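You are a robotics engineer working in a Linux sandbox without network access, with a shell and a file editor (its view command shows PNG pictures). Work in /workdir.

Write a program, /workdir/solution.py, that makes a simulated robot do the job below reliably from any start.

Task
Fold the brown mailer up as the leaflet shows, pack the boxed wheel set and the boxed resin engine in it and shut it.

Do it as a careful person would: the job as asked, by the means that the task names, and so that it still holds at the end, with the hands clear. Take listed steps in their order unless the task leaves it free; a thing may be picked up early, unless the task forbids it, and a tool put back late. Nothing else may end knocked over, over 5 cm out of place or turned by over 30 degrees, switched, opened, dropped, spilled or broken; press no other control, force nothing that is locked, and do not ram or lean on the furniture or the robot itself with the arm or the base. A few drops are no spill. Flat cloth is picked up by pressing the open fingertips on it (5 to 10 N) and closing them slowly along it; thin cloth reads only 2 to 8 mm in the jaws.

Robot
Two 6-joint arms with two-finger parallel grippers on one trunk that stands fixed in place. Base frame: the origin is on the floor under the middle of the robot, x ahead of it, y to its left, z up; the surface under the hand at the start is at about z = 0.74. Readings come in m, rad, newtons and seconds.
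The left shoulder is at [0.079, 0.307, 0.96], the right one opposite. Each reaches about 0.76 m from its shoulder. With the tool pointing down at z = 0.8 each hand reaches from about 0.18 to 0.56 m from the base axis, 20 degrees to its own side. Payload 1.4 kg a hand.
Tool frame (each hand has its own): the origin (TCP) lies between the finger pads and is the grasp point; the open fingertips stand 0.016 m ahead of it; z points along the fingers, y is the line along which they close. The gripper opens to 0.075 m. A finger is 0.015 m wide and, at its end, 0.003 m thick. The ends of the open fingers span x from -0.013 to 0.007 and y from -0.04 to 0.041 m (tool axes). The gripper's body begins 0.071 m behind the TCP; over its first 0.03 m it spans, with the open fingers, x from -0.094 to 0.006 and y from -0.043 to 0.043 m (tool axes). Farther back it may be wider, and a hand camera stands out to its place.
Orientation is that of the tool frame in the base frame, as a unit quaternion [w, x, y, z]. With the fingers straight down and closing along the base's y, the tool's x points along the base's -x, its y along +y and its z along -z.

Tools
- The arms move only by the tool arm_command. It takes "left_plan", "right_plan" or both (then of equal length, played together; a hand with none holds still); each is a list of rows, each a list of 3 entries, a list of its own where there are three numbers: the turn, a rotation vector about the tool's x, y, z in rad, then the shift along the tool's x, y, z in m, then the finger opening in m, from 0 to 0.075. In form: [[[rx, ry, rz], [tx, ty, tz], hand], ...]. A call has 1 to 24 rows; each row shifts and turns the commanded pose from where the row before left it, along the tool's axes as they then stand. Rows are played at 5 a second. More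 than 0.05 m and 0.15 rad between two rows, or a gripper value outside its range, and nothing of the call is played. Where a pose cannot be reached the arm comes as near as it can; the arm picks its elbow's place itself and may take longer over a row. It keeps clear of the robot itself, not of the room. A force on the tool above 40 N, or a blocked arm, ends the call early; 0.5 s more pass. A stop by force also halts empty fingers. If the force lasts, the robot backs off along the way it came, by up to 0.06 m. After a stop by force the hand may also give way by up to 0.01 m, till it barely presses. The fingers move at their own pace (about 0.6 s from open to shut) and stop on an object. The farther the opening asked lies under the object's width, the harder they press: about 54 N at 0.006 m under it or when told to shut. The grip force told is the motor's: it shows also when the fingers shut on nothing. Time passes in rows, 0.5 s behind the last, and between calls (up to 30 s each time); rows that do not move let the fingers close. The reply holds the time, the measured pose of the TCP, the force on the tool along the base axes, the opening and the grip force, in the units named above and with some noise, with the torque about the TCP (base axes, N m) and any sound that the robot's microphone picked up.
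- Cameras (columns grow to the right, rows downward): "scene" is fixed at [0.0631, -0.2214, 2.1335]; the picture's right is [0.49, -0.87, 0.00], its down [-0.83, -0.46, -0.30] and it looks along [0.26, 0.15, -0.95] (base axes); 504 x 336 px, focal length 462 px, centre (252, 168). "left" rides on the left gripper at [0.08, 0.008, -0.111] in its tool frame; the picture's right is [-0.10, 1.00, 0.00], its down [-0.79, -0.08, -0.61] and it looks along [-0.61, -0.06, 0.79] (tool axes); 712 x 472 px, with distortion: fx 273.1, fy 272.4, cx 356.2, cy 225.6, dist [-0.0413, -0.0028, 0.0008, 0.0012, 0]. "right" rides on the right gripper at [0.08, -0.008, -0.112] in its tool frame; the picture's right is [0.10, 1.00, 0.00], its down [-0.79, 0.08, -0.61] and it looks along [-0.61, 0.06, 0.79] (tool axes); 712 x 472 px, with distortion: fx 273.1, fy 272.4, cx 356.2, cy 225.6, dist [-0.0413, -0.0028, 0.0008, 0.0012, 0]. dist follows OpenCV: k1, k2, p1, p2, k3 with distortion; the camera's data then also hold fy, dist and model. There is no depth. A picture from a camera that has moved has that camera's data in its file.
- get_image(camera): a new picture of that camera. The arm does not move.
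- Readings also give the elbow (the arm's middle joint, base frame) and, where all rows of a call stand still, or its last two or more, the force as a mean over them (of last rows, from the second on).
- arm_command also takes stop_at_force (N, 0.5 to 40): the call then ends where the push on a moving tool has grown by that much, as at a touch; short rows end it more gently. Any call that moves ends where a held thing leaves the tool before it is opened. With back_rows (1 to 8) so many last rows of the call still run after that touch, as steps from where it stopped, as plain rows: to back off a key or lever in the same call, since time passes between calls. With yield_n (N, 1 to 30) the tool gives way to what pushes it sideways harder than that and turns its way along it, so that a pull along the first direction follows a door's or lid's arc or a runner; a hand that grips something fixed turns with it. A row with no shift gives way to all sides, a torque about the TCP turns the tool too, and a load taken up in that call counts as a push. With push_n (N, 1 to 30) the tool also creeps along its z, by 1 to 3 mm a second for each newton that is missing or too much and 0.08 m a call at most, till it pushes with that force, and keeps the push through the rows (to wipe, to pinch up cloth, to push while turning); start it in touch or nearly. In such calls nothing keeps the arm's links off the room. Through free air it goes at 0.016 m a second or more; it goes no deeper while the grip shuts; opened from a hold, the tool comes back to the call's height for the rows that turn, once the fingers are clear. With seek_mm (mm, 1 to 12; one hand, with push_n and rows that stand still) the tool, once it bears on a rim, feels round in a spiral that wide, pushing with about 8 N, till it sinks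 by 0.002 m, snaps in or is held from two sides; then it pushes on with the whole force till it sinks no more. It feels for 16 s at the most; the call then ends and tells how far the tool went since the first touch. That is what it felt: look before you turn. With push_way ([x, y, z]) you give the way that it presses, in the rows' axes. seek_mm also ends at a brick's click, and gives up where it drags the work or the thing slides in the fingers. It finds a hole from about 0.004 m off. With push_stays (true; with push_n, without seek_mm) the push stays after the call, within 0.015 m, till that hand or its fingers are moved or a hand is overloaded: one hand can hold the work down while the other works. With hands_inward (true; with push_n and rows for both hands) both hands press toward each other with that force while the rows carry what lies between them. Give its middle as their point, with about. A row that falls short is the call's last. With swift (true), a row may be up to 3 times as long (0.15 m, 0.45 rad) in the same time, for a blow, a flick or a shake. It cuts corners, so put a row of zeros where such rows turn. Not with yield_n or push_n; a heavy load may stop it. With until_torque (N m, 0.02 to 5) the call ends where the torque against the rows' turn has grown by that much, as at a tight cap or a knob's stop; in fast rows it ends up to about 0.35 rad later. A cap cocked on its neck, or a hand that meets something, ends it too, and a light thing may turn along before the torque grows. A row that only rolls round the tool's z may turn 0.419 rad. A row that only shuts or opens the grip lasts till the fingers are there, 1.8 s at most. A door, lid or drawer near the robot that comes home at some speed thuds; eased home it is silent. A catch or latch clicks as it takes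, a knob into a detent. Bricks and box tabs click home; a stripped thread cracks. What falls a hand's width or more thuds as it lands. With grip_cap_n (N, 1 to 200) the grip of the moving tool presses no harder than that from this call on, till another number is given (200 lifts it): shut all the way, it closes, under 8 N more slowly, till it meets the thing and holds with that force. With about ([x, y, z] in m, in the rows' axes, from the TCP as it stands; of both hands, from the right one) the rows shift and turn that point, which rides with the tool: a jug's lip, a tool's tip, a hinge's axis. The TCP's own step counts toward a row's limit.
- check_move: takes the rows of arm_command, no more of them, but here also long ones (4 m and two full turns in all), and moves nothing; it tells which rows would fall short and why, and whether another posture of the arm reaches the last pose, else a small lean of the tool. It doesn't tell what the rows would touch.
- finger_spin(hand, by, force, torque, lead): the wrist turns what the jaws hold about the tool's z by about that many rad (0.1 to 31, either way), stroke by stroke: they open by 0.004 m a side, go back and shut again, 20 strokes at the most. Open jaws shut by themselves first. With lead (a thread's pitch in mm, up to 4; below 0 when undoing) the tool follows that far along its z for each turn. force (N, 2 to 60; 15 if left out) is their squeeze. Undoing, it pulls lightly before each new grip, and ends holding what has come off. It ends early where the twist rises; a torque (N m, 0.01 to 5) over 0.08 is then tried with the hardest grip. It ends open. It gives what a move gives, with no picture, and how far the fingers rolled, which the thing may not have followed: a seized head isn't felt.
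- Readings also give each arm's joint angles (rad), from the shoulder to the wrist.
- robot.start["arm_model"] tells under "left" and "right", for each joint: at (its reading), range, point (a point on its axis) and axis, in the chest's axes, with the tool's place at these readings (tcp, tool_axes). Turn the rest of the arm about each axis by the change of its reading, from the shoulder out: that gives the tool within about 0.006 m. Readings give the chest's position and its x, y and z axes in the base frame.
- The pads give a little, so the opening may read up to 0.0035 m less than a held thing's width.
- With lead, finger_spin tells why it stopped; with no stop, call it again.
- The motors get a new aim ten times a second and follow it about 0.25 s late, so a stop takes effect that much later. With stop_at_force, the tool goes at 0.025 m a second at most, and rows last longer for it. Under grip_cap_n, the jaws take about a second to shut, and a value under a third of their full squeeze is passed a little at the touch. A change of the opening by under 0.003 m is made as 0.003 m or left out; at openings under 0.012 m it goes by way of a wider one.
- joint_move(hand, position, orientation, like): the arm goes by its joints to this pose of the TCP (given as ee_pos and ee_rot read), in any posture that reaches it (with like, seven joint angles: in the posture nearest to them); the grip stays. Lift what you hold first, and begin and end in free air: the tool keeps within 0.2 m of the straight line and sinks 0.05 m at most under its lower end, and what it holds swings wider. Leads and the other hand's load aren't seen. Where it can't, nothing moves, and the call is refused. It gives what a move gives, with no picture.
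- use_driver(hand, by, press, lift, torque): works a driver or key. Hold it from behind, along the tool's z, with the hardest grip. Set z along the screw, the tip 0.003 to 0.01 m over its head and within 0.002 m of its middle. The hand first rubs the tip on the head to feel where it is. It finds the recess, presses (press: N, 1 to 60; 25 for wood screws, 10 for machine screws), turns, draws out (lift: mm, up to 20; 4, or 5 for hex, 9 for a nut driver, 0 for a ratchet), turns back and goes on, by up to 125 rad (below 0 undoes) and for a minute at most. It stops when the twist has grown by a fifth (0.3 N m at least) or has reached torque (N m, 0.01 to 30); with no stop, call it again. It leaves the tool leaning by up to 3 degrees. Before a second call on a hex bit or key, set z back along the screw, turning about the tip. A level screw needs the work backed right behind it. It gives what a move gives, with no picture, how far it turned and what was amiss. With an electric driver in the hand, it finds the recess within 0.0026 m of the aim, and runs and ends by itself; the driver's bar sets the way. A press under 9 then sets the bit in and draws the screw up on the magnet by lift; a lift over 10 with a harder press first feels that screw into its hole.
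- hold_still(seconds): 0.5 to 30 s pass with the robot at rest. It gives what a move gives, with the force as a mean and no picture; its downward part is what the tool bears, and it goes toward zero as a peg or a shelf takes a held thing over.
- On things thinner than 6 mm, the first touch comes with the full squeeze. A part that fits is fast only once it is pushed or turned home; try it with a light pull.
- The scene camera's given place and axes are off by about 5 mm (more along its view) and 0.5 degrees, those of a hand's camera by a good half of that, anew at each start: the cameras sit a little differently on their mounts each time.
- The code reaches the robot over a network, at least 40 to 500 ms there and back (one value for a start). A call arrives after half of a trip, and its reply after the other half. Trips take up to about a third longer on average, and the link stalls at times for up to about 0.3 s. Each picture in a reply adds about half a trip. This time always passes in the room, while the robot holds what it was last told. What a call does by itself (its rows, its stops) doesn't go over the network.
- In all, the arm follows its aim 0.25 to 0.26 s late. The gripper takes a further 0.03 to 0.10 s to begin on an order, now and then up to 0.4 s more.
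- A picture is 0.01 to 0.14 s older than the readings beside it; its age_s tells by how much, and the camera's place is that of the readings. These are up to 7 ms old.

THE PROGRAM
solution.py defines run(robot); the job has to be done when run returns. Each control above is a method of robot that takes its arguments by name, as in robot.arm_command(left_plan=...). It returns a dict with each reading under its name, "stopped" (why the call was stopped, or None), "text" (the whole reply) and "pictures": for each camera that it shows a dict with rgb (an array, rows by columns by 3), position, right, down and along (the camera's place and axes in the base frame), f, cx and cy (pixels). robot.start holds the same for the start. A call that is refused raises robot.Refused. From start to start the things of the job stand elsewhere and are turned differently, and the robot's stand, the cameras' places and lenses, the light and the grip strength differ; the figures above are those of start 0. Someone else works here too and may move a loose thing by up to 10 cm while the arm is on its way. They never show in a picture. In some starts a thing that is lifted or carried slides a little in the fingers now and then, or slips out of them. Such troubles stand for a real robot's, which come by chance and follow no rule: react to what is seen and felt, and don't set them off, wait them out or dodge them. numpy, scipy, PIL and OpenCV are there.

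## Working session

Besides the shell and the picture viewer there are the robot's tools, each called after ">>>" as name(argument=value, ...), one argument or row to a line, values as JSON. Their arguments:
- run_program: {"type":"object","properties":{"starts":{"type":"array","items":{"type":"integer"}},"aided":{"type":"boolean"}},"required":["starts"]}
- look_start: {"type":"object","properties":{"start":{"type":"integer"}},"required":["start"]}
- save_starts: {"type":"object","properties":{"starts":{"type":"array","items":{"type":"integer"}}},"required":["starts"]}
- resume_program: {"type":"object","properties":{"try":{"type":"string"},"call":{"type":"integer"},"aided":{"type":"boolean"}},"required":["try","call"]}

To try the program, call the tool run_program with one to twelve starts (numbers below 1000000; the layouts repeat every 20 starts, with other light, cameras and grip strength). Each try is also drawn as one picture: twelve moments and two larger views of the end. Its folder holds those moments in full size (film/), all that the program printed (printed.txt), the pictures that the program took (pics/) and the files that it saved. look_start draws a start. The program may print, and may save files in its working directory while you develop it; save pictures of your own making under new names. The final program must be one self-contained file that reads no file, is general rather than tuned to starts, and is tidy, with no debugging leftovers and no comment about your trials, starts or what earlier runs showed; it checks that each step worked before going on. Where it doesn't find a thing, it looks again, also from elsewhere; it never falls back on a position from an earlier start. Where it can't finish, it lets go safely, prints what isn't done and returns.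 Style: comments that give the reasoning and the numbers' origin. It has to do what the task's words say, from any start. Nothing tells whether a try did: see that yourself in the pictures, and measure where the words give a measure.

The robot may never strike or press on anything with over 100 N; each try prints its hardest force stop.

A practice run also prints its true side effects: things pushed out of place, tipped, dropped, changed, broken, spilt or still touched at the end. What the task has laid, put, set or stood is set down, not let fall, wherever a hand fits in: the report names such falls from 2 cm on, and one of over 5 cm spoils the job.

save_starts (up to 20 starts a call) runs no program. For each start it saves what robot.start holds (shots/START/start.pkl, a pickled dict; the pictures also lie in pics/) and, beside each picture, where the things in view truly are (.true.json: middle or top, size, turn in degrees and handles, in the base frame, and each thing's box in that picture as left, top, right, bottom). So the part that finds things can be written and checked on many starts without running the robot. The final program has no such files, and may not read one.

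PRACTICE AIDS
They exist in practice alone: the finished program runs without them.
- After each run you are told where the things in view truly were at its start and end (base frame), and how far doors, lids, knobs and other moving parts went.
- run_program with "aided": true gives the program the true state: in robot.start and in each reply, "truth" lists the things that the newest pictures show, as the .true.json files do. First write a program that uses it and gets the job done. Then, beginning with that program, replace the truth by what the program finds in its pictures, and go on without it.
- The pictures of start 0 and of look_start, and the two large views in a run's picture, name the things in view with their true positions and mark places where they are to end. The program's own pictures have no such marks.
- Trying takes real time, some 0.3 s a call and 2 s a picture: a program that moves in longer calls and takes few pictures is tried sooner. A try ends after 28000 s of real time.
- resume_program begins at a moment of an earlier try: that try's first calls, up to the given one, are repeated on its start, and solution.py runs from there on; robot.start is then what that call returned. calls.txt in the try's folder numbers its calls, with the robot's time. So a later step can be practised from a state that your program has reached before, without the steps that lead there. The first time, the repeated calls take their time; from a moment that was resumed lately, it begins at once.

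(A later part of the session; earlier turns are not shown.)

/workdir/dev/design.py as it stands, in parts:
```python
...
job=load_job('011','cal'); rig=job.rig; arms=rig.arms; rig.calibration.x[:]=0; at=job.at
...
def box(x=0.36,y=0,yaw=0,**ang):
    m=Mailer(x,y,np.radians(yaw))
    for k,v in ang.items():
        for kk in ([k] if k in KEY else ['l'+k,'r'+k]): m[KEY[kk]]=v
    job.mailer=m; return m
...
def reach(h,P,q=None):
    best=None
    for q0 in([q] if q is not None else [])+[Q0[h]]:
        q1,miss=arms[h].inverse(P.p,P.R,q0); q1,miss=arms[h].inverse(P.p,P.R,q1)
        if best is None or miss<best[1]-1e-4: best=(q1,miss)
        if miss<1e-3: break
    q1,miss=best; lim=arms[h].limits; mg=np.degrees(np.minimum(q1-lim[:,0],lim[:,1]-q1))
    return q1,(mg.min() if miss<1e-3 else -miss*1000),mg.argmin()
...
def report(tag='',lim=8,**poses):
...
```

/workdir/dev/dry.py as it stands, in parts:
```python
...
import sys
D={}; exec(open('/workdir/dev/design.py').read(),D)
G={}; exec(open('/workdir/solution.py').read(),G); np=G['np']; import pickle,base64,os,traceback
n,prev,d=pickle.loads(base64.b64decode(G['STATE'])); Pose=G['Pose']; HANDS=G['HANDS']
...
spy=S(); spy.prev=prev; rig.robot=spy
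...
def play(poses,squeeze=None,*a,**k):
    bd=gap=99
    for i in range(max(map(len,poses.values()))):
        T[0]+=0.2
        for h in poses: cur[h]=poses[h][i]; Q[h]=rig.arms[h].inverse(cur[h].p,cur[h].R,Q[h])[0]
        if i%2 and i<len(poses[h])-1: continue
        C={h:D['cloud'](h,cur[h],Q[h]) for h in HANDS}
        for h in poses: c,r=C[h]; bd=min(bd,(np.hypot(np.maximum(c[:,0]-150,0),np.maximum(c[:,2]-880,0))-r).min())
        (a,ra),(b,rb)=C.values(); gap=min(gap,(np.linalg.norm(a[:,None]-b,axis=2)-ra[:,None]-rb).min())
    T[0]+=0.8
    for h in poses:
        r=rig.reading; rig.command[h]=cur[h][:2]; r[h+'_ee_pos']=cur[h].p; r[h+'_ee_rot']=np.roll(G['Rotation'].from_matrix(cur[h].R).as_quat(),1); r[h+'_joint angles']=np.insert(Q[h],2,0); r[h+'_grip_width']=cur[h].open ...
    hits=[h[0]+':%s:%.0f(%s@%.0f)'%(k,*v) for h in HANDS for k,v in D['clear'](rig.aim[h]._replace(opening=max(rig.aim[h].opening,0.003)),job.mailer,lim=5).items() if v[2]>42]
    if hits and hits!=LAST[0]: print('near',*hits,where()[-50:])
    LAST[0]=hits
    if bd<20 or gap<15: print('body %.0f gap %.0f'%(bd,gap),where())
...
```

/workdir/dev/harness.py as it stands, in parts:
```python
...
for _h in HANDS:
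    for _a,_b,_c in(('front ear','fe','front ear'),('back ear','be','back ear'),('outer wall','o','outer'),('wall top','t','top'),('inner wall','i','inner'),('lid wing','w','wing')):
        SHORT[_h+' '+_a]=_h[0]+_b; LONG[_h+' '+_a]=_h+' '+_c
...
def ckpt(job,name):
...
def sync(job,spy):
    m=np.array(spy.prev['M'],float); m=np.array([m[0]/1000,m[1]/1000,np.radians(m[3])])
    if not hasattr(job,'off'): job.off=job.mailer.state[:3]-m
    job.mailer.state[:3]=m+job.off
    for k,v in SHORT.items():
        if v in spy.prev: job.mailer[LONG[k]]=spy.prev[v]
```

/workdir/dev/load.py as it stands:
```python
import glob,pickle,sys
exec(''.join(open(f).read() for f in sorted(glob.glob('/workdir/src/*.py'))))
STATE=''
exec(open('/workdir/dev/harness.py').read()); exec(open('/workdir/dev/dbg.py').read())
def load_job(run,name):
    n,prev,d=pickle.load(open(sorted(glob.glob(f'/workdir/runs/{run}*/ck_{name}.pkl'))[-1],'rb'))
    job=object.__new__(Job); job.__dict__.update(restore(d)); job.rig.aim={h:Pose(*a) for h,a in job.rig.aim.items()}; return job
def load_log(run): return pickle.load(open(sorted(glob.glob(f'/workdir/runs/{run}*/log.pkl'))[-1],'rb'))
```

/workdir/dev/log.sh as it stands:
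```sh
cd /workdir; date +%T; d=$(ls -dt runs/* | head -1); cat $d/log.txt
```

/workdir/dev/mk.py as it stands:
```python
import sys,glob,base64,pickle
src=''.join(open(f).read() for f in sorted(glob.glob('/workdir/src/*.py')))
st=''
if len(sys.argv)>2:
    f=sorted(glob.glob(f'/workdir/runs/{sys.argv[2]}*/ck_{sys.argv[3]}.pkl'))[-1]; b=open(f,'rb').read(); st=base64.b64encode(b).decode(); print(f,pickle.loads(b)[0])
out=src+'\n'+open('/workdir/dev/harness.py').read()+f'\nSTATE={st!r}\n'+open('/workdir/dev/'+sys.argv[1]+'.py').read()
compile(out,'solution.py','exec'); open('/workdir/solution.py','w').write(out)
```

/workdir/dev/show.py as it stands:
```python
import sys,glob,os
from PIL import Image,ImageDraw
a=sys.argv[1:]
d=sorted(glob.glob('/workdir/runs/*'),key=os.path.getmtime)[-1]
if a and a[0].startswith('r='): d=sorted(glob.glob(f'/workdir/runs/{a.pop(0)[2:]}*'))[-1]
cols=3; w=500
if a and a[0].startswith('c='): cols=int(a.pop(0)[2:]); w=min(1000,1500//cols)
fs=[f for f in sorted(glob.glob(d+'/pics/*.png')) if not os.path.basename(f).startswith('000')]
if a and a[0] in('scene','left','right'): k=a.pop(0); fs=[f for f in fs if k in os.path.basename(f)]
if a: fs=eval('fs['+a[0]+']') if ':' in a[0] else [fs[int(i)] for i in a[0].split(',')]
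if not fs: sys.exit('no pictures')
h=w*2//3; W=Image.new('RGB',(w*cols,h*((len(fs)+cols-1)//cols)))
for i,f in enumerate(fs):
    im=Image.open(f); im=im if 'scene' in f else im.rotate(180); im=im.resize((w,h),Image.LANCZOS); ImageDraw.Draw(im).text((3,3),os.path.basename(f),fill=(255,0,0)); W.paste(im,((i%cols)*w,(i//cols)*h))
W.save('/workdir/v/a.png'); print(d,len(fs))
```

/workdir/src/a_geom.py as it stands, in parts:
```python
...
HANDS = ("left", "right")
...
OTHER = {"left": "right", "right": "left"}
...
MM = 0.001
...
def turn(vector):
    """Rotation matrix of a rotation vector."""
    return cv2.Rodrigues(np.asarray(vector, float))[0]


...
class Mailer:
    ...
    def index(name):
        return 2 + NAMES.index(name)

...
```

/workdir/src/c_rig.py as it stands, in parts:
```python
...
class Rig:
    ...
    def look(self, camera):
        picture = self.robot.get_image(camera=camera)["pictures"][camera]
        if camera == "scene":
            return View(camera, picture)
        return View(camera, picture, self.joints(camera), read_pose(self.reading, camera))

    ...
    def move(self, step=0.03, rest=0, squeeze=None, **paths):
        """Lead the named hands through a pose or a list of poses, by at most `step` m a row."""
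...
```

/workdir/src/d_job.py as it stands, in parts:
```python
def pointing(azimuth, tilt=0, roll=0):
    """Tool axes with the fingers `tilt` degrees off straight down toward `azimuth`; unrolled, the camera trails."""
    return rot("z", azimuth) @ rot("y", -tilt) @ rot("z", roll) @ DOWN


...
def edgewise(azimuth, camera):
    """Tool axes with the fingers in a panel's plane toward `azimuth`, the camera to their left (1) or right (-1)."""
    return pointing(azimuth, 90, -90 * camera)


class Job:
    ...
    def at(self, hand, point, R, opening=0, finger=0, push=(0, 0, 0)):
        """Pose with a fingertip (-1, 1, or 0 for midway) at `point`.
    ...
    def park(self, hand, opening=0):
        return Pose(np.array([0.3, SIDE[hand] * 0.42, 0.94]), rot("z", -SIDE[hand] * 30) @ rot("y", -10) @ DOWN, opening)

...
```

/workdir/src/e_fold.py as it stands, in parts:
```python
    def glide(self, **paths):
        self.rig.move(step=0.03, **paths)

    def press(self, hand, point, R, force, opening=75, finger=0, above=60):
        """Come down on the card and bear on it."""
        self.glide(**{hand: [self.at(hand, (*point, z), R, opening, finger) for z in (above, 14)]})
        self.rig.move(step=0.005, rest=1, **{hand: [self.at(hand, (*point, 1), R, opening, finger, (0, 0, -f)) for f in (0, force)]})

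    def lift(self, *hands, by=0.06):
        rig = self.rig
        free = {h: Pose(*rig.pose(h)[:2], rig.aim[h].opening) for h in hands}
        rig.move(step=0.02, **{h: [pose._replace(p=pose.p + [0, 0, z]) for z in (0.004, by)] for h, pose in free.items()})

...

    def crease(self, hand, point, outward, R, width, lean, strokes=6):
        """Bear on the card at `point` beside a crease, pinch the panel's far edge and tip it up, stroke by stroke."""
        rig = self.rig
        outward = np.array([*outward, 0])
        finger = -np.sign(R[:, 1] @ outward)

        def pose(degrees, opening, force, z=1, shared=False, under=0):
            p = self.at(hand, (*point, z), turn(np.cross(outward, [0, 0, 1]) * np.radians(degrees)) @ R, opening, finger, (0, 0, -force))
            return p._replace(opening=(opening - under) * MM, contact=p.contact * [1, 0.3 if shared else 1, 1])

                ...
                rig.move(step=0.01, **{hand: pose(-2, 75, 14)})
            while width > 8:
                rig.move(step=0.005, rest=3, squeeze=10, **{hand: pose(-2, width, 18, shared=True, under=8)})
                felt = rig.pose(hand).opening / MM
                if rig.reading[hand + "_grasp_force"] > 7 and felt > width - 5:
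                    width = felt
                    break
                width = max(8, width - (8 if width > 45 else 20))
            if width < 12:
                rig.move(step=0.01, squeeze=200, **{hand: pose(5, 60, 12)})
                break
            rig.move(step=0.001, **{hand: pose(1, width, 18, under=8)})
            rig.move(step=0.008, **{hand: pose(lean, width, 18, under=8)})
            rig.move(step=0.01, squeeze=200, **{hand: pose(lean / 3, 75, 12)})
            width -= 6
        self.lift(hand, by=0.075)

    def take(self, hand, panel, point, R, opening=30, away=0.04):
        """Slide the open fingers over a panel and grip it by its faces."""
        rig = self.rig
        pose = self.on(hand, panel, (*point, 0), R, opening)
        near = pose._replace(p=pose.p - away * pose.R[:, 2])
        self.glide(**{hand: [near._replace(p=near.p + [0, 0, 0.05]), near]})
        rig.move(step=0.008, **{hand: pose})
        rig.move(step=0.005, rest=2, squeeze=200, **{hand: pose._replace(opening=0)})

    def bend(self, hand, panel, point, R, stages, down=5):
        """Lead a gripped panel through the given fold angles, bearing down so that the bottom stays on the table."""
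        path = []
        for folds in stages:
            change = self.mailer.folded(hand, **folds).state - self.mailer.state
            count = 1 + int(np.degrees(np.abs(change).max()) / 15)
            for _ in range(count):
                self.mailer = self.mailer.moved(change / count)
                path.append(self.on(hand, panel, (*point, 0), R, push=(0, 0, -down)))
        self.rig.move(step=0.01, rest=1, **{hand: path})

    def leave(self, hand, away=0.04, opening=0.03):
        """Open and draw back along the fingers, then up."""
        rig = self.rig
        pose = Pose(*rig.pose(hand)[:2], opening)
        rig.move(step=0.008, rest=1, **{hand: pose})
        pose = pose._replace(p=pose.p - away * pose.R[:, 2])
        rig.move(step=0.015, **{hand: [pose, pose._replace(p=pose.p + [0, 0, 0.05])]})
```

```bash
cd /workdir && cat > dev/d1.py <<'E'
exec(open('/workdir/dev/design.py').read())
on=job.on
for cam in (-1,1):
  for az in (25,10,0,-15,-30,-45):
    s=''
    for e in (0,20,45,70,95,115):
        box(0.35,B=25,F=85,lfe=e); P=on('left','front ear',(-95,115,0),edgewise(az,cam),3); q,mg,j=reach('left',P); s+='  j%d:%4.0f'%(j+1,mg)+'(%3.0f)'%np.degrees(q[5])
    print(cam,az,s)
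E
python3 dev/d1.py
```

```text
-1 25   j6: -56(116)  j6:  -6(116)  j6:  27( 91)  j3:  44( 63)  j3:  40( 36)  j3:  38( 17)
-1 10   j6: -30(116)  j6:  11(107)  j6:  37( 81)  j3:  52( 57)  j3:  54( 34)  j3:  56( 16)
-1 0   j6: -15(116)  j6:  17(101)  j6:  42( 76)  j4:  54( 53)  j4:  52( 32)  j4:  50( 16)
-1 -15   j6:   5(113)  j6:  27( 91)  j6:  51( 67)  j4:  42( 47)  j4:  34( 28)  j4:  30( 14)
-1 -30   j6:  13(105)  j6:  36( 82)  j4:  46( 58)  j4:  28( 40)  j4:  15( 24)  j4:   8( 12)
-1 -45   j6:  20( 98)  j5:  45( 72)  j4:  35( 48)  j4:  12( 32)  j4: -14( 20)  j4: -31( 11)
1 25   j4:  32(-31)  j4:  41(-48)  j6:  47(-71)  j6:  19(-99)  j3:-214(116)  j6:-176(116)
1 10   j4:  47(-38)  j4:  52(-56)  j6:  38(-80)  j6:  12(-106)  j3:-225(116)  j6:-186(116)
1 0   j3:  53(-43)  j3:  51(-62)  j6:  32(-86)  j6:   6(-112)  j6:-232(116)  j6:-193(116)
1 -15   j3:  41(-49)  j3:  44(-70)  j6:  22(-96)  j6: -10(-116)  j6:-241(116)  j6:-205(116)
1 -30   j3:  31(-55)  j6:  39(-79)  j6:  12(-106)  j6: -35(-116)  j6:-246(116)  j6:-216(116)
1 -45   j3:  24(-60)  j6:  29(-89)  j6:  -7(-116)  j6: -61(-116)  j6:-248(116)  j6:-225(116)
```

```bash
cd /workdir && python3 - <<'E'
s=open('src/e_fold.py').read()
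s=s.replace('lean, strokes=6):','lean, strokes=6, last=0):')
s=s.replace('''            if width < 12:
                rig.move(step=0.01, squeeze=200, **{hand: pose(5, 60, 12)})
''','''            if width < 12:
                if last:
                    rig.move(step=0.008, rest=15, squeeze=200, **{hand: [pose(0, 0, 8, z=4), pose(last, 0, 8, z=4)]})
                    rig.move(step=0.01, **{hand: pose(0, 0, 8, z=4)})
                rig.move(step=0.01, squeeze=200, **{hand: pose(0, 60, 12)})
''')
s=s.replace('''    def take(self, hand, panel, point, R, opening=30, away=0.04):''','''    def take(self, hand, panel, point, R, opening=30, away=0.04):''')
s=s.replace('stages, down=5):','stages, down=5, rest=1):').replace('self.rig.move(step=0.01, rest=1, **{hand: path})','self.rig.move(step=0.01, rest=rest, **{hand: path})')
open('src/e_fold.py','w').write(s)
E
cat > dev/x1.py <<'E'
def experiment(job,spy):
    rig=job.rig; at=job.at
    spy.verbose=True
    for h in HANDS:
        sync(job,spy)
        job.crease(h,(-10,158),(0,1),pointing(0,25),68,48,strokes=2)
        job.glide(**{h:job.park(h)})
    ckpt(job,'hook')
    sync(job,spy); h='right'
    job.crease(h,(-49,55),(-1,0),pointing(-90,28),71,48,last=46); job.mailer['front']=82
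    job.glide(**{h:job.park(h)}); ckpt(job,'front')
    for h in HANDS:
        sync(job,spy); o=OTHER[h]
        job.press(o,(0,150),pointing(-90,30),15)
        job.mailer[h+' front ear']=18
        g=('front ear',(-93,113),edgewise(-10,-1))
        job.take(h,*g,50)
        job.bend(h,*g,[dict(front=86,front_ear=40),dict(front_ear=116)],rest=15)
        job.bend(h,*g,[dict(front_ear=75)],2)
        job.leave(h,opening=0.04); job.lift(o); job.glide(**{k:job.park(k) for k in HANDS})
    ckpt(job,'ears')
E
python3 dev/mk.py x1 036 b1 && python3 dev/dry.py | head -12
```

```text
/workdir/runs/036_start16/ck_b1.pkl 76
body 15 gap 99 rig.move(step=0.004, rest=1, **{hand: [pose(-2, 75 < job.crease(h,(-10,158),(0,1),pointing(0,25),68,48,
body 15 gap 99 rig.move(step=0.005, rest=3, squeeze=10, **{hand:  < job.crease(h,(-10,158),(0,1),pointing(0,25),68,48,
body 18 gap 99 rig.move(step=0.001, **{hand: pose(1, width, 18, u < job.crease(h,(-10,158),(0,1),pointing(0,25),68,48,
body 20 gap 99 rig.move(step=0.005, rest=3, squeeze=10, **{hand:  < job.crease(h,(-10,158),(0,1),pointing(0,25),68,48,
body 18 gap 99 rig.move(step=0.001, **{hand: pose(1, width, 18, u < job.crease(h,(-10,158),(0,1),pointing(0,25),68,48,
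body 18 gap 99 rig.move(step=0.004, rest=1, **{hand: [pose(-2, 75 < job.crease(h,(-10,158),(0,1),pointing(0,25),68,48,
body 18 gap 99 rig.move(step=0.005, rest=3, squeeze=10, **{hand:  < job.crease(h,(-10,158),(0,1),pointing(0,25),68,48,
body 19 gap 99 rig.move(step=0.001, **{hand: pose(1, width, 18, u < job.crease(h,(-10,158),(0,1),pointing(0,25),68,48,
dry ok, 203 s
```

```bash
cd /workdir && sed -i 's/(-10,158),(0,1),pointing(0,25)/(-3,158),(0,1),pointing(0,20)/' dev/x1.py && python3 dev/mk.py x1 036 b1 && python3 dev/dry.py | head -12
```

```text
/workdir/runs/036_start16/ck_b1.pkl 76
dry ok, 203 s
```

>>> resume_program(
  try="036_start16",
  call=76,
  aided=true,
)

```text
start 16: the program ran to its end; ended at 240 s after 40 calls; force stops 1, the hardest at 40 N; side effects: swap mailer is still touched; swap mailer front is still touched; picture: runs/039_start16/film.png
truly, at the start (base frame, m): brown mailer middle [0.39, -0.045, 0.741], turned -90.0 degrees; boxed wheel set middle [0.571, 0.189, 0.749], turned -130.0 degrees; brown mailer inside top [0.394, -0.045, 0.743], turned -90.0 degrees; boxed resin engine middle [0.573, -0.282, 0.749], turned -49.0 degrees; brown mailer right inner wall middle [0.39, -0.239, 0.741], turned to 0.0 degrees (shut 90.0, open 0.0); brown mailer right wall top middle [0.39, -0.205, 0.741], turned to 0.0 degrees (shut 90.0, open 0.0); brown mailer right front ear middle [0.303, -0.16, 0.741], turned to -0.0 degrees (shut 90.0, open 0.0); brown mailer left inner wall middle [0.389, 0.149, 0.741], turned to 0.0 degrees (shut 90.0, open 0.0); folded blue t-shirt middle [0.56, 0.653, 0.771], turned -89.0 degrees; brown mailer right outer wall middle [0.39, -0.17, 0.741], turned to -0.0 degrees (shut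 90.0, open 0.0); folded blue t-shirt middle [0.563, 0.657, 0.75], turned -91.0 degrees; brown mailer left wall top middle [0.389, 0.115, 0.741], turned to 0.0 degrees (shut 90.0, open 0.0)
truly, at the end (base frame, m): brown mailer middle [0.366, -0.042, 0.741], turned -88.0 degrees; boxed wheel set middle [0.571, 0.189, 0.749], turned -130.0 degrees; brown mailer inside top [0.37, -0.042, 0.743], turned -88.0 degrees; boxed resin engine middle [0.573, -0.282, 0.749], turned -49.0 degrees; brown mailer right front ear middle [0.288, -0.16, 0.757], turned to 0.1 degrees (shut 90.0, open 0.0); brown mailer front wall middle [0.283, -0.045, 0.758], turned to 31.8 degrees (shut 90.0, open 0.0); brown mailer right outer wall middle [0.371, -0.167, 0.742], turned to 0.7 degrees (shut 90.0, open 0.0); brown mailer right wall top middle [0.372, -0.202, 0.742], turned to -0.4 degrees (shut 90.0, open 0.0); brown mailer right inner wall middle [0.373, -0.233, 0.756], turned to 26.3 degrees (shut 90.0, open 0.0); brown mailer right back ear middle [0.455, -0.154, 0.753], turned to 0.1 degrees (shut 90.0, open 0.0); brown mailer left front ear middle [0.28, 0.07, 0.757], turned to 0.0 degrees (shut 90.0, open 0.0); brown mailer back wall middle [0.452, -0.039, 0.754], turned to 22.5 degrees (shut 90.0, open 0.0); brown mailer left outer wall middle [0.362, 0.083, 0.742], turned to 0.1 degrees (shut 90.0, open 0.0); brown mailer left back ear middle [0.438, 0.063, 0.773], turned to 60.1 degrees (shut 90.0, open 0.0); brown mailer left wall top middle [0.36, 0.118, 0.742], turned to -0.5 degrees (shut 90.0, open 0.0); brown mailer right lid wing middle [0.536, -0.141, 0.787], turned to 0.2 degrees (shut 90.0, open 0.0)
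truly, parts that move: brown mailer right inner wall turns from 90 (shut) to 0 (open) degrees: 0 at the start, 0 to 63.5 on the way, 26.3 at the end; brown mailer right wall top turns from 90 (shut) to 0 (open) degrees: 0 at the start, -1.9 to 0.3 on the way, -0.4 at the end; brown mailer right front ear turns from 90 (shut) to 0 (open) degrees: -0 at the start, -0 to 0.1 on the way, 0.1 at the end; brown mailer left inner wall turns from 90 (shut) to 0 (open) degrees: 0 at the start, 0 to 57.3 on the way, 21 at the end; brown mailer right outer wall turns from 90 (shut) to 0 (open) degrees: -0 at the start, -0 to 0.8 on the way, 0.7 at the end; brown mailer left wall top turns from 90 (shut) to 0 (open) degrees: 0 at the start, -3.2 to 0.3 on the way, -0.5 at the end; brown mailer left back ear turns from 90 (shut) to 0 (open) degrees: 60.4 at the start, 60.1 to 60.4 on the way, 60.1 at the end; brown mailer left lid wing turns from 90 (shut) to 0 (open) degrees: 0.7 at the start, 0.7 to 0.7 on the way, 0.7 at the end
EXC
```

```bash
sh /workdir/dev/log.sh
```

```text
13:38:49
77  L -5,158,13|-5,233,11 F-0.1,0.1,1.0 g75/0  
78  L -4,161,-1|-5,235,-3 F-0.4,-0.2,-17.0 g75/0 M=(367,-42,1,2,0) 
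79  L -5,163,-1|-5,226,-3 F-0.0,-0.3,-17.5 g63/11 M=(366,-41,1,2,0) 
80  L -5,163,-1|-5,226,1 F-0.1,-0.6,-17.8 g63/10 li=4 
81  L -7,162,1|-7,200,43 F-0.1,-0.2,-17.0 g57/8 M=(366,-42,1,2,0) li=50 
82  L -5,166,1|-4,237,24 F-0.6,-0.9,-11.9 g74/0 li=18 
83  L -4,168,-1|-4,243,-1 F-0.0,-1.6,-15.4 g75/0 li=12 lt=-3 
84  L -5,167,-1|-6,225,-1 F0.2,-1.2,-19.2 g58/11 li=11 
85  L -5,168,-1|-6,225,2 F-0.2,-1.2,-18.9 g57/11 li=13 lt=-2 
86  L -7,162,0|-7,200,43 F-0.1,-0.5,-17.1 g57/7 li=57 lt=0 
87  L -5,164,1|-4,235,23 F-0.5,-0.7,-12.1 g74/0 M=(367,-44,1,2,0) li=21 
88  L -2,166,77|-2,237,100 F-0.2,-0.2,-0.6 g75/0 M=(366,-43,1,2,0) B=23 
89  L -57,466,182 F-0.1,-0.2,0.8  
90  R -5,158,16|-5,233,13 F0.3,-0.2,-1.0 g75/0  
91  R -8,159,-1|-8,234,-3 F-0.0,-0.2,-17.8 g75/0  
92  R -8,161,-1|-9,226,-3 F0.1,-0.1,-17.9 g65/12 M=(366,-45,1,2,0) 
93  R -8,162,-1|-8,226,1 F0.5,-0.5,-18.4 g64/8 ri=4 
94  R -6,159,0|-6,196,42 F0.1,-0.1,-17.1 g56/0 M=(366,-41,1,2,0) ri=20 
95  R -6,162,1|-6,233,24 F0.1,-0.7,-12.8 g74/0 ri=19 
96  R -7,165,0|-7,240,0 F0.3,-1.5,-15.5 g75/0 ri=16 
97  R -8,164,-0|-9,221,-2 F0.2,-0.5,-18.8 g57/8 M=(366,-42,1,2,0) ri=15 rt=-2 
98  R -7,164,-0|-8,221,2 F0.4,-0.9,-19.0 g57/8 ri=17 rt=0 
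99  R -6,160,1|-7,197,42 F-0.0,-0.1,-17.5 g55/11 ri=64 
100  R -7,164,1|-6,235,23 F-0.1,-0.5,-12.7 g74/0 ri=27 
101  R -7,165,78|-6,237,100 F0.3,-0.0,-0.9 g74/0 ri=26 
102  R -88,373,182 F-0.1,0.0,0.8  
CKPT hook 102
103  R -127,56,13|-52,56,16 F0.7,-0.7,-2.2 g75/0  
104  R -131,59,-2|-56,59,-1 F0.2,-0.7,-19.4 g75/0 M=(366,-42,0,2,0) 
105  R -125,59,-2|-56,59,-0 F0.4,-0.8,-20.1 g69/6 M=(364,-42,1,2,0) 
106  R -124,59,-1|-56,59,-0 F0.8,-1.0,-21.1 g68/11 F=1 
107  R -125,59,3|-57,59,-0 F0.9,-0.9,-20.6 g68/11 M=(364,-42,0,2,0) F=4 
108  R -96,58,45|-57,58,1 F0.7,0.2,-16.1 g59/1 M=(365,-42,0,2,0) F=50 
109  R -130,57,25|-60,58,2 F0.6,-0.3,-13.7 g74/0 M=(365,-42,1,2,0) F=18 
110  R -137,58,3|-63,59,1 F3.1,-2.1,-21.9 g74/0 F=15 
111  R -121,60,1|-62,60,1 F1.6,-2.1,-24.2 g58/22 F=14 
112  R -121,61,4|-63,61,1 F1.7,-1.7,-23.5 g58/12 F=17 
113  R -94,60,44|-56,59,0 F0.7,-0.3,-17.0 g58/9 M=(365,-42,0,2,0) F=64 
114  R -128,58,25|-57,59,2 F0.6,-0.5,-14.2 g74/0 M=(367,-42,1,2,0) F=30 ro=1 
115  R -135,59,1|-60,59,1 F2.1,-1.5,-20.0 g75/0 F=28 
116  R -111,59,2|-58,58,2 F1.4,-2.0,-23.7 g53/2 M=(366,-42,0,2,0) F=32 B=22 {'stopped': 'stopped in row 7 (right hand): the force on the tool passed its limit at 40 N (the readings are from after the stop); the commanded pose is now the measured one'}
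[('experiment', 'job.crease(h,(-49,55),(-1,0),pointing(-90,28),71,48,last=46)'), ('crease', 'rig.move(step=0.005, rest=3, squeeze=10, **{hand: pose(-2, w'), ('move', 'self.play({h: rows + rows[-1:] * rest for h, rows in poses.i'), ('play', 'raise Trouble(f"a move ended early: {stop}")')] Trouble('a move ended early: stopped in row 7 (right hand): the force on the tool passed its limit at 40 N (the readings are from after the stop); the commanded pose is now the measured one')
CKPT end 116
```

```bash
cd /workdir && python3 - <<'E'
s=open('src/e_fold.py').read()
old=s[s.index('    def crease('):s.index('    def take(')]
s=s.replace(old,'''    def tip_up(self, hand, point, outward, R, width, lean=48):
        """Bear on the card at `point` beside a crease, pinch the panel's far edge, about `width` away, and tip it up.

        Returns the width of the pinch: a panel that already stands steeply slides up the closing finger."""
        rig = self.rig
        outward = np.array([*outward, 0])
        finger = -np.sign(R[:, 1] @ outward)

        def pose(degrees, opening, force, z=1, shared=False, under=0):
            p = self.at(hand, (*point, z), turn(np.cross(outward, [0, 0, 1]) * np.radians(degrees)) @ R, opening, finger, (0, 0, -force))
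            return p._replace(opening=max(opening - under, 0) * MM, contact=p.contact * [1, 0.6 if shared else 1, 1])

        self.glide(**{hand: [pose(-2, 75, 0, z) for z in (70, 15)]})
        rig.move(step=0.004, rest=1, **{hand: [pose(-2, 75, 0), pose(-2, 75, 15, shared=True)]})
        while True:
            rig.move(step=0.005, rest=3, squeeze=9, **{hand: pose(-2, width, 15, shared=True, under=8)})
            felt = rig.pose(hand).opening / MM
            if width <= 10 or rig.reading[hand + "_grasp_force"] > 5 and felt > width - 6:
                break
            width = max(10, width - (8 if width > 45 else 16))
        rig.move(step=0.001, **{hand: pose(1, felt, 15, under=10)})
        rig.move(step=0.008, rest=15 if felt < 25 else 3, **{hand: pose(lean, felt, 15, under=12)})
        rig.move(step=0.01, squeeze=200, **{hand: [pose(lean / 2, max(felt, 20), 12), pose(0, 75, 6)]})
        self.lift(hand, by=0.07)
        return felt

''')
open('src/e_fold.py','w').write(s)
s=open('dev/dry.py').read()
s=s.replace("0.008 if squeeze==10 else 0","0.008 if squeeze==9 else 0")
open('dev/dry.py','w').write(s)
E
cat > dev/x1.py <<'E'
def experiment(job,spy):
    rig=job.rig; at=job.at
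    spy.verbose=True
    h='right'; w=71
    for k in range(6):
        sync(job,spy)
        w=job.tip_up(h,(-45 if k else -49,55),(-1,0),pointing(-90,28),w)
        if w<25: break
    job.mailer['front']=82
    job.glide(**{h:job.park(h)}); ckpt(job,'front')
    for h in HANDS:
        sync(job,spy); o=OTHER[h]
        job.press(o,(0,150),pointing(-90,30),15)
        job.mailer[h+' front ear']=18
        g=('front ear',(-93,113),edgewise(-10,-1))
        job.take(h,*g,50)
        job.bend(h,*g,[dict(front=86,front_ear=40),dict(front_ear=116)],rest=15)
        job.bend(h,*g,[dict(front_ear=75)],2)
        job.leave(h,opening=0.04); job.lift(o); job.glide(**{k:job.park(k) for k in HANDS})
    ckpt(job,'ears')
E
python3 dev/mk.py x1 039 hook && python3 dev/dry.py | head -12
```

```text
/workdir/runs/039_start16/ck_hook.pkl 102
dry ok, 174 s
```

>>> resume_program(
  try="039_start16",
  call=102,
  aided=true,
)

```text
start 16: the program ran to its end; ended at 358 s after 59 calls; force stops 0; side effects: none; picture: runs/040_start16/film.png
truly, at the start (base frame, m): brown mailer middle [0.39, -0.045, 0.741], turned -90.0 degrees; boxed wheel set middle [0.571, 0.189, 0.749], turned -130.0 degrees; brown mailer inside top [0.394, -0.045, 0.743], turned -90.0 degrees; boxed resin engine middle [0.573, -0.282, 0.749], turned -49.0 degrees; brown mailer right inner wall middle [0.39, -0.239, 0.741], turned to 0.0 degrees (shut 90.0, open 0.0); brown mailer right wall top middle [0.39, -0.205, 0.741], turned to 0.0 degrees (shut 90.0, open 0.0); brown mailer right front ear middle [0.303, -0.16, 0.741], turned to -0.0 degrees (shut 90.0, open 0.0); brown mailer left inner wall middle [0.389, 0.149, 0.741], turned to 0.0 degrees (shut 90.0, open 0.0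); folded blue t-shirt middle [0.56, 0.653, 0.771], turned -89.0 degrees; brown mailer right outer wall middle [0.39, -0.17, 0.741], turned to -0.0 degrees (shut 90.0, open 0.0); folded blue t-shirt middle [0.563, 0.657, 0.75], turned -91.0 degrees; brown mailer left wall top middle [0.389, 0.115, 0.741], turned to 0.0 degrees (shut 90.0, open 0.0)
truly, at the end (base frame, m): brown mailer middle [0.352, -0.057, 0.763], turned -89.0 degrees; boxed wheel set middle [0.571, 0.189, 0.749], turned -130.0 degrees; brown mailer inside top [0.356, -0.057, 0.763], turned -89.0 degrees; boxed resin engine middle [0.573, -0.282, 0.749], turned -49.0 degrees; brown mailer right inner wall middle [0.36, -0.248, 0.776], turned to 26.3 degrees (shut 90.0, open 0.0); brown mailer right wall top middle [0.354, -0.217, 0.763], turned to 0.5 degrees (shut 90.0, open 0.0); brown mailer right front ear middle [0.329, -0.158, 0.809], turned to 64.8 degrees (shut 90.0, open 0.0); brown mailer right outer wall middle [0.354, -0.182, 0.763], turned to 0.1 degrees (shut 90.0, open 0.0); brown mailer left inner wall middle [0.354, 0.135, 0.774], turned to 21.0 degrees (shut 90.0, open 0.0); brown mailer right back ear middle [0.436, -0.171, 0.742], turned to 0.1 degrees (shut 90.0, open 0.0); brown mailer left wall top middle [0.35, 0.103, 0.763], turned to 0.5 degrees (shut 90.0, open 0.0); brown mailer front wall middle [0.305, -0.058, 0.815], turned to 78.8 degrees (shut 90.0, open 0.0); folded blue t-shirt middle [0.56, 0.653, 0.771], turned -89.0 degrees; brown mailer left outer wall middle [0.35, 0.068, 0.763], turned to 0.0 degrees (shut 90.0, open 0.0); brown mailer left front ear middle [0.326, 0.043, 0.809], turned to 64.9 degrees (shut 90.0, open 0.0); brown mailer right lid wing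 middle [0.524, -0.16, 0.742], turned to 0.2 degrees (shut 90.0, open 0.0)
truly, parts that move: brown mailer right inner wall turns from 90 (shut) to 0 (open) degrees: 0 at the start, 0 to 63.5 on the way, 26.3 at the end; brown mailer right wall top turns from 90 (shut) to 0 (open) degrees: 0 at the start, -1.9 to 0.5 on the way, 0.5 at the end; brown mailer right front ear turns from 90 (shut) to 0 (open) degrees: -0 at the start, -5.9 to 115 on the way, 64.8 at the end; brown mailer left inner wall turns from 90 (shut) to 0 (open) degrees: 0 at the start, 0 to 57.3 on the way, 21 at the end; brown mailer right outer wall turns from 90 (shut) to 0 (open) degrees: -0 at the start, -0 to 0.2 on the way, 0.1 at the end; brown mailer left wall top turns from 90 (shut) to 0 (open) degrees: 0 at the start, -3.2 to 0.5 on the way, 0.5 at the end; brown mailer left back ear turns from 90 (shut) to 0 (open) degrees: 60.4 at the start, 59.9 to 60.4 on the way, 59.9 at the end; brown mailer left lid wing turns from 90 (shut) to 0 (open) degrees: 0.7 at the start, 0.7 to 0.7 on the way, 0.7 at the end
```

```bash
sh /workdir/dev/log.sh | grep -v 'g7[45]/0  $'
```

```text
13:46:11
104  R -130,58,-1|-55,57,0 F0.5,-0.7,-17.1 g75/0 M=(366,-42,0,2,0) 
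105  R -123,59,-0|-58,59,1 F1.1,-1.2,-18.7 g66/13 M=(365,-42,1,2,0) F=1 
106  R -123,59,4|-59,59,0 F1.3,-1.0,-18.7 g65/10 M=(365,-42,0,2,0) F=4 
107  R -91,58,40|-56,59,1 F0.7,0.1,-13.2 g54/0 M=(367,-42,1,2,0) F=6 
108  R -133,56,4|-60,56,2 F2.2,-1.1,-11.3 g73/0  
109  R -134,56,77|-61,56,74 F0.4,-0.5,-2.3 g73/0 M=(367,-42,0,2,0) 
110  R -122,55,14|-49,56,16 F1.0,-0.5,-3.0 g73/0  
111  R -126,59,-1|-53,59,0 F0.8,-1.0,-18.2 g73/0  
112  R -121,59,-0|-52,59,0 F1.4,-1.4,-19.3 g69/12 F=8 
113  R -121,59,4|-53,60,0 F1.5,-1.2,-18.7 g69/10 F=11 
114  R -92,59,45|-53,58,1 F0.6,-0.0,-13.2 g59/2 M=(369,-42,0,3,0) F=53 B=22 
115  R -130,57,6|-57,57,2 F2.9,-1.6,-12.9 g73/0 M=(370,-42,1,3,0) F=22 
116  R -131,58,77|-57,59,74 F0.1,-0.1,-1.3 g74/0 M=(369,-42,0,3,0) 
119  R -118,59,-1|-51,60,0 F0.7,-0.7,-17.4 g67/8  
120  R -118,59,3|-51,59,0 F0.8,-0.9,-17.4 g67/7 F=26 
121  R -89,59,42|-53,59,2 F0.5,-0.1,-13.2 g54/7 M=(371,-42,0,3,0) F=74 
122  R -129,58,4|-56,58,2 F2.2,-1.1,-11.5 g73/0 M=(371,-42,1,3,0) F=36 
123  R -129,58,77|-56,59,74 F0.5,-0.6,-2.4 g73/0 M=(371,-42,0,3,0) 
124  R -121,56,13|-48,56,15 F0.4,0.1,-0.9 g73/0  
125  R -124,59,-1|-51,59,-0 F0.7,-0.7,-17.3 g73/0  
126  R -111,59,-1|-52,59,0 F0.6,-1.0,-17.0 g59/1  
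127  R -104,60,-1|-52,60,1 F0.6,-1.1,-17.4 g52/1 M=(370,-42,0,3,0) F=44 
128  R -96,60,-1|-52,60,0 F0.6,-1.2,-17.3 g44/2 F=53 
129  R -89,60,-0|-52,60,1 F0.7,-1.1,-17.4 g36/1 F=61 
130  R -72,60,-0|-52,60,1 F0.5,-1.0,-17.0 g20/4 F=76 
131  R -60,60,1|-52,60,1 F0.9,-1.1,-17.5 g8/12 F=89 
132  R -60,60,1|-52,60,1 F0.5,-0.8,-16.8 g8/10 F=92 
133  R -51,59,1 F0.6,-0.1,-13.6 g2/28 M=(371,-42,0,3,0) rfe=-6 F=138 lfe=-6 
134  R -51,59,1 F0.6,-0.1,-13.6 g2/28  
135  R -129,57,4|-54,58,2 F2.1,-1.0,-11.1 g75/0 M=(372,-43,0,3,0) rfe=-1 F=78 lfe=-1 
136  R -129,59,76|-54,59,74 F0.4,-0.6,-2.2 g75/0 M=(365,-44,22,0,22) F=74 
137  R -102,375,185 F0.4,0.2,-1.0 M=(352,-57,22,1,22) F=72 B~-40 
CKPT front 137
138  R -38,151,14|37,151,14 F0.1,-0.1,-0.3 g75/0 M=(348,-57,4,1,3) B=22 
139  R -40,153,0|35,153,0 F-0.2,-0.3,-15.0 g75/0 M=(347,-57,0,1,0) B=21 
140  L -50,113,81|-95,128,66 F-0.5,0.9,2.2 g50/0 M=(348,-57,1,1,0) 
141  L -41,107,42|-86,123,28 F-0.2,0.4,1.8 g50/0  
142  L -63,114,35 F-0.1,0.6,1.8 g2/57 lfe=18 
143  L -39,79,37 F0.5,0.1,-4.2 g2/57 lfe=115 F=87 
144  L -39,79,37 F0.5,0.1,-4.2 g2/57  
145  L -38,97,37 F0.2,-0.1,-1.2 g2/58 lfe=75 F=86 
146  L -34,78,37|-43,116,37 F0.0,-0.0,0.2 g40/0 lfe=65 F=79 
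147  L -29,80,126|-39,118,126 F-0.0,-0.0,0.6 g40/0  
148  R -41,154,61|34,154,61 F0.0,-0.1,-0.9 g75/0 M=(352,-57,22,1,22) F=78 B~-37 
149  L -49,482,182 F-0.0,-0.2,0.9 R -69,363,184 F0.1,-0.1,0.0  
150  L -37,150,14|38,150,14 F0.0,-0.3,-0.3 g75/0 M=(348,-57,7,1,7) B=21 
151  L -39,152,-1|36,152,-0 F-0.3,-0.4,-14.4 g75/0 M=(347,-57,1,1,0) 
152  R -41,111,84|-87,127,75 F0.6,-1.1,-2.5 g50/0  
153  R -36,105,43|-82,121,34 F0.2,-0.2,-1.0 g50/0  
154  R -63,114,36 F0.3,0.3,0.9 g2/57 rfe=18 F=79 
155  R -41,78,36 F0.5,0.7,-3.1 g2/58 rfe=115 F=87 
156  R -41,78,36 F0.5,0.7,-3.1 g2/58  
157  R -40,97,37 F0.3,0.6,0.1 g2/56 rfe=75 F=86 
158  R -35,79,37|-46,118,36 F-0.2,-0.0,-0.0 g40/0 rfe=65 F=79 
159  R -32,82,127|-43,120,127 F-0.0,-0.1,-0.3 g40/0  
160  L -38,152,60|37,151,60 F-0.1,-0.1,-0.0 g75/0 M=(352,-57,22,1,22) B=22 
161  L -51,479,183 F0.2,0.1,0.4 R -68,363,184 F0.2,-0.3,-0.5 B~-40 
CKPT ears 161
CKPT end 161
```

```bash
cd /workdir && cat > dev/d1.py <<'E'
exec(open('/workdir/dev/design.py').read())
on=job.on
print('right back ear approach')
for pt,t0 in(((91,126),-30),((91,122),-20),((88,120),-30)):
  for e0,g,back in((22,44,40),(22,44,0),(22,3,0),(60,3,0),(116,3,0)):
    box(0.35,B=80,F=79,fe=65,i=20,rbe=65,lbe=e0); P=on('left','back ear',(*pt,0),edgewise(-90+t0,-1),g); P=P._replace(p=P.p-back*MM*P.R[:,2])
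    if g>3: job.mailer['left back ear']=0
    report((pt,t0,e0,g,back),left=P,lim=12)
print('stroke 1')
for x in (0.275,0.35):
  for t0 in (-22,-30):
    for B,be in((0,38),(40,50),(85,45)):
        box(x+(0.35-x)*min(1,B/60),B=B,lbe=be); report((x,t0,B,be),left=on('left','back ear',(88,120,0),edgewise(-90+t0,-1),3),lim=14)
for B in (40,50):
    box(0.35,B=B,F=138,lbe=40); R=turn(np.array([0,1,0])*np.radians(48))@pointing(-90,28); report(B,right=at('right',(-51,55,1),R,3),lim=25)
E
python3 dev/d1.py
```

```text
right back ear approach
((91, 126), -30, 22, 44, 40) |L j5:36 
((91, 126), -30, 22, 44, 0) |L j5:39 lbe:1(f+1@17) lw:5(u+1@46)
((91, 126), -30, 22, 3, 0) |L j5:39 lbe:0(f+1@20) lw:5(u+1@51)
((91, 126), -30, 60, 3, 0) |L j3:23 lbe:0(f+1@0)
((91, 126), -30, 116, 3, 0) |L j5:38 F:5(cam@112) lbe:0(f+1@19)
((91, 122), -20, 22, 44, 40) |L j5:28 table:6(cam@118)
((91, 122), -20, 22, 44, 0) |L j5:32 table:-10(cam@118) lbe:1(f+1@20) li:11(cam@106)
((91, 122), -20, 22, 3, 0) |L j5:32 table:-10(cam@118) lbe:0(f+1@23) li:11(cam@106)
((91, 122), -20, 60, 3, 0) |L j3:17 table:6(cam@118) lfe:9(f-1@49) lbe:0(f+1@0)
((91, 122), -20, 116, 3, 0) |L j5:28 table:8(cam@118) F:11(rod@122) lbe:0(f+1@23)
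((88, 120), -30, 22, 44, 40) |L j5:37 
((88, 120), -30, 22, 44, 0) |L j5:40 lbe:1(f+1@23) lw:2(u+1@70)
((88, 120), -30, 22, 3, 0) |L j5:40 lbe:0(f+1@27) lw:-1(u+1@52)
((88, 120), -30, 60, 3, 0) |L j3:24 lbe:0(f-1@24)
((88, 120), -30, 116, 3, 0) |L j5:38 F:5(cam@119) lbe:0(f+1@26)
stroke 1
(0.275, -22, 0, 38) |L j4:27 table:13(palm@87) lbe:0(f+1@0)
(0.275, -22, 40, 50) |L j3:55 lbe:0(f-1@8)
(0.275, -22, 85, 45) |L j4:17 table:-7(cam@118) lbe:0(f+1@25) li:1(cam@115)
(0.275, -30, 0, 38) |L j4:10 table:2(palm@87) lbe:0(f+1@23) lw:7(u+1@62)
(0.275, -30, 40, 50) |L j5:56 lbe:0(f-1@23)
(0.275, -30, 85, 45) |L j3:23 lbe:0(f-1@8) li:12(cam@118) lw:12(u+1@60)
(0.35, -22, 0, 38) |L j4:2 table:13(palm@87) lbe:0(f+1@0)
(0.35, -22, 40, 50) |L j5:56 lbe:0(f-1@15)
(0.35, -22, 85, 45) |L j4:17 table:-7(cam@118) lbe:0(f+1@25) li:1(cam@115)
(0.35, -30, 0, 38) |L j4:-25 table:2(palm@87) lbe:0(f+1@23) lw:7(u+1@62)
(0.35, -30, 40, 50) |L j5:56 lbe:0(f+1@8)
(0.35, -30, 85, 45) |L j3:23 lbe:0(f-1@8) li:12(cam@118) lw:12(u+1@60)
40 |R j4:16 table:-3(f-1@0) bot:-1(f-1@0) F:-4(u+1@67) rfe:-0(u+1@66) ro:12(f-1@51) rt:22(cam@95) ri:20(cam@118)
50 |R j4:16 table:-3(f-1@0) bot:-1(f-1@0) F:-4(u+1@67) B:18(palm@114) L:18(palm@114) T:24(cyl@231) rfe:-0(u+1@66) rbe:20(palm@135) ro:12(f-1@51) rt:22(cam@95) ri:20(cam@118) rw:16(cyl@233)
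```

```bash
cd /workdir && cat > dev/x1.py <<'E'
def experiment(job,spy):
    rig=job.rig; at=job.at
    spy.verbose=True
    spy.prev.update(M=(347,-57,1,1,0),B=22); sync(job,spy); job.mailer['back']=22
    h='left'
    job.press('right',(0,185),pointing(-90,38),15); sync(job,spy)
    g=('back ear',(91,129),edgewise(-123,-1))
    job.take(h,*g,26)
    job.bend(h,*g,[dict(back=55,back_ear=55),dict(back=80,back_ear=25),dict(back=90,back_ear=0),dict(back=115,back_ear=-4),dict(back=140,back_ear=-10)],8,rest=25)
    job.bend(h,*g,[dict(back=90,back_ear=0),dict(back=86,back_ear=60),dict(back_ear=116)],rest=15)
    job.bend(h,*g,[dict(back_ear=75)],2)
    job.leave(h,opening=0.04); job.lift('right'); job.glide(**{k:job.park(k) for k in HANDS})
    ckpt(job,'back'); sync(job,spy)
    h='right'
    job.press('left',(0,150),pointing(-90,35),15); sync(job,spy)
    g=('back ear',(91,127),edgewise(-120,-1)); job.mailer['right back ear']=20
    job.take(h,*g,52)
    job.bend(h,*g,[dict(back=86,back_ear=60),dict(back_ear=116)],rest=15)
    job.bend(h,*g,[dict(back_ear=75)],2)
    job.leave(h,opening=0.04); job.lift('left'); job.glide(**{k:job.park(k) for k in HANDS})
    rig.look('scene')
E
python3 dev/mk.py x1 040 ears && python3 dev/dry.py | cut -c1-120 | head -12
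```

```text
/workdir/runs/040_start16/ck_ears.pkl 161
near l:lw:1(u-1@67) job.bend(h,*g,[dict(back=55,back_ear=55),dict(back
near l:lfe:2(u-1@59) job.leave(h,opening=0.04); job.lift('right'); job.
body 5 gap 99 rig.move(step=0.015, **{hand: [pose, pose._replace < job.leave(h,opening=0.04); job.lift('right'); job.
body 9 gap 99 job.leave(h,opening=0.04); job.lift('right'); job.
near l:lw:1(u+1@74) job.press('left',(0,150),pointing(-90,35),15); syn
near l:lw:1(u+1@74) r:rfe:-0(u+1@64) job.leave(h,opening=0.04); job.lift('left'); job.g
near l:lw:1(u+1@74) job.leave(h,opening=0.04); job.lift('left'); job.g
body 2 gap 99 rig.move(step=0.015, **{hand: [pose, pose._replace < job.leave(h,opening=0.04); job.lift('left'); job.g
body 9 gap 99 job.leave(h,opening=0.04); job.lift('left'); job.g
dry ok, 83 s
```

```bash
cd /workdir && sed -i "s/job.leave(h,opening=0.04)/job.leave(h,0.005,0.024)/; s/back_ear=75/back_ear=66/; s/(0,150),pointing(-90,35),15)/(-12,150),pointing(-90,35),15,60)/" dev/x1.py && python3 dev/mk.py x1 040 ears && python3 dev/dry.py | cut -c1-120 | head -12
```

```text
/workdir/runs/040_start16/ck_ears.pkl 161
near l:lw:1(u-1@67) job.bend(h,*g,[dict(back=55,back_ear=55),dict(back
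near r:rfe:-7(u+1@52) job.leave(h,0.005,0.024); job.lift('left'); job.gl
dry ok, 83 s
```

>>> resume_program(
  try="040_start16",
  call=161,
  aided=true,
)

```text
start 16: the program ran to its end; ended at 441 s after 29 calls; force stops 0; side effects: none; picture: runs/041_start16/film.png
truly, at the start (base frame, m): brown mailer middle [0.39, -0.045, 0.741], turned -90.0 degrees; boxed wheel set middle [0.571, 0.189, 0.749], turned -130.0 degrees; brown mailer inside top [0.394, -0.045, 0.743], turned -90.0 degrees; boxed resin engine middle [0.573, -0.282, 0.749], turned -49.0 degrees; brown mailer right inner wall middle [0.39, -0.239, 0.741], turned to 0.0 degrees (shut 90.0, open 0.0); brown mailer right wall top middle [0.39, -0.205, 0.741], turned to 0.0 degrees (shut 90.0, open 0.0); brown mailer right front ear middle [0.303, -0.16, 0.741], turned to -0.0 degrees (shut 90.0, open 0.0); brown mailer left inner wall middle [0.389, 0.149, 0.741], turned to 0.0 degrees (shut 90.0, open 0.0); folded blue t-shirt middle [0.56, 0.653, 0.771], turned -89.0 degrees; brown mailer right outer wall middle [0.39, -0.17, 0.741], turned to -0.0 degrees (shut 90.0, open 0.0); folded blue t-shirt middle [0.563, 0.657, 0.75], turned -91.0 degrees; brown mailer left wall top middle [0.389, 0.115, 0.741], turned to 0.0 degrees (shut 90.0, open 0.0)
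truly, at the end (base frame, m): brown mailer middle [0.344, -0.057, 0.742], turned -88.0 degrees; boxed wheel set middle [0.571, 0.189, 0.749], turned -130.0 degrees; brown mailer inside top [0.348, -0.057, 0.743], turned -88.0 degrees; boxed resin engine middle [0.573, -0.282, 0.749], turned -49.0 degrees; brown mailer right inner wall middle [0.35, -0.251, 0.748], turned to 13.6 degrees (shut 90.0, open 0.0); brown mailer right wall top middle [0.349, -0.217, 0.742], turned to -1.5 degrees (shut 90.0, open 0.0); brown mailer right lid wing middle [0.43, -0.16, 0.857], turned to 0.2 degrees (shut 90.0, open 0.0); brown mailer right front ear middle [0.307, -0.159, 0.775], turned to 63.9 degrees (shut 90.0, open 0.0); brown mailer right outer wall middle [0.348, -0.182, 0.742], turned to 0.2 degrees (shut 90.0, open 0.0); brown mailer right back ear middle [0.388, -0.156, 0.776], turned to 64.7 degrees (shut 90.0, open 0.0); brown mailer left inner wall middle [0.338, 0.135, 0.753], turned to 21.0 degrees (shut 90.0, open 0.0); brown mailer left wall top middle [0.339, 0.103, 0.742], turned to 0.4 degrees (shut 90.0, open 0.0); folded blue t-shirt middle [0.56, 0.653, 0.771], turned -89.0 degrees; brown mailer tuck flap middle [0.446, -0.054, 0.937], turned to 0.2 degrees (shut 90.0, open 0.0); brown mailer lid middle [0.427, -0.055, 0.856], turned to -0.8 degrees (shut 90.0, open 0.0); brown mailer front wall middle [0.281, -0.059, 0.772], turned to 78.7 degrees (shut 90.0, open 0.0)
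truly, parts that move: brown mailer right inner wall turns from 90 (shut) to 0 (open) degrees: 0 at the start, 0 to 26.3 on the way, 13.6 at the end; brown mailer right wall top turns from 90 (shut) to 0 (open) degrees: 0 at the start, -5.4 to 0.5 on the way, -1.5 at the end; brown mailer right front ear turns from 90 (shut) to 0 (open) degrees: -0 at the start, -5.9 to 115 on the way, 63.9 at the end; brown mailer left inner wall turns from 90 (shut) to 0 (open) degrees: 0 at the start, 0 to 21 on the way, 21 at the end; brown mailer right outer wall turns from 90 (shut) to 0 (open) degrees: -0 at the start, -2 to 0.5 on the way, 0.2 at the end; brown mailer left wall top turns from 90 (shut) to 0 (open) degrees: 0 at the start, -0.5 to 0.5 on the way, 0.4 at the end; brown mailer right back ear turns from 90 (shut) to 0 (open) degrees: 0.1 at the start, -4.4 to 115 on the way, 64.7 at the end; brown mailer right lid wing turns from 90 (shut) to 0 (open) degrees: 0.2 at the start, 0.2 to 0.2 on the way, 0.2 at the end
```

```bash
sh /workdir/dev/log.sh | grep -v 'g7[45]/0  $'; cd /workdir; python3 dev/show.py c=2
```

```text
13:57:46
163  R -40,189,0|35,189,0 F-0.2,-0.7,-15.3 g75/0 M=(348,-57,2,1,0) ri=7 rt=-5 ro=-2 
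164  L 82,114,83|87,137,71 F0.5,0.2,0.9 g27/0 ri=6 
165  L 74,99,50|79,122,38 F0.1,-0.1,0.3 g27/0  
166  L 75,108,43 F0.7,0.4,0.4 g2/57 M=(348,-57,2,1,1) lbe=61 B=21 
167  L 52,130,30 F-1.3,4.4,-3.2 g2/57 M=(346,-57,1,1,0) ri=4 lbe=-1 lo=1 ro=0 lw=-17 B~98 
168  L 30,131,21 F-0.5,1.5,-6.0 g2/56 M=(343,-56,1,2,0) ri=5 lbe=-10 rt=-4 ro=-1 lw=-25 rbe=-4 B~137 
169  L 30,131,21 F-0.5,1.5,-6.0 g2/58  
170  L 21,111,33 F-3.1,3.1,1.1 g2/56 ri=4 lbe=58 ro=0 lw=-12 rbe=-1 B=84 
171  L 20,74,35 F0.8,-0.1,-4.9 g2/57 M=(344,-56,0,2,0) lbe=115 B=85 
172  L 20,74,35 F0.8,-0.1,-4.9 g2/57  
173  L 21,108,34 F-1.2,0.8,0.1 g2/57 lbe=66 
174  L 15,97,33|25,119,32 F-0.3,0.2,0.6 g24/0 M=(344,-56,1,2,0) lbe=65 B=77 
175  L 15,98,88|25,119,87 F-1.6,1.1,2.4 g24/0 L=-1 
176  R -42,189,61|33,189,61 F-0.1,0.0,-0.7 g75/0 M=(343,-57,0,2,0) ri=14 rt=-2 
177  L -46,480,181 F0.0,-0.3,1.7 R -64,363,186 F0.3,0.1,-1.6  
CKPT back 177
178  L -44,150,13|16,150,13 F-0.1,0.2,0.9 g60/0  
179  L -43,153,-1|16,153,-1 F-0.4,-0.5,-14.4 g60/0 M=(343,-57,1,2,0) lo=0 
180  R 20,153,66|68,170,55 F1.3,-2.2,-2.2 g52/0  
181  R 25,119,44|72,137,33 F0.8,-1.9,-1.9 g52/0  
182  R 50,128,37 F-0.0,-0.7,-0.5 g2/57 rbe=20 B=76 
183  R 22,74,37 F1.4,0.6,-6.2 g2/57 M=(344,-57,0,2,0) rbe=115 B=86 
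184  R 22,74,37 F1.4,0.6,-6.2 g2/57  
185  R 20,108,37 F5.4,-2.7,-8.2 g2/57 rbe=66 
186  R 11,100,34|20,121,33 F2.7,-1.4,-3.5 g24/0 M=(344,-57,1,2,0) rbe=65 rfe=64 B=77 
187  R 12,100,91|21,122,91 F4.2,-2.0,-4.4 g24/0  
188  L -41,150,59|18,150,59 F0.2,0.5,1.0 g60/0  
189  L -33,478,183 F0.1,0.2,-0.0 R -64,362,186 F0.3,0.1,-1.6  
190 pic scene  
CKPT end 190
/workdir/runs/041_start16 1
```

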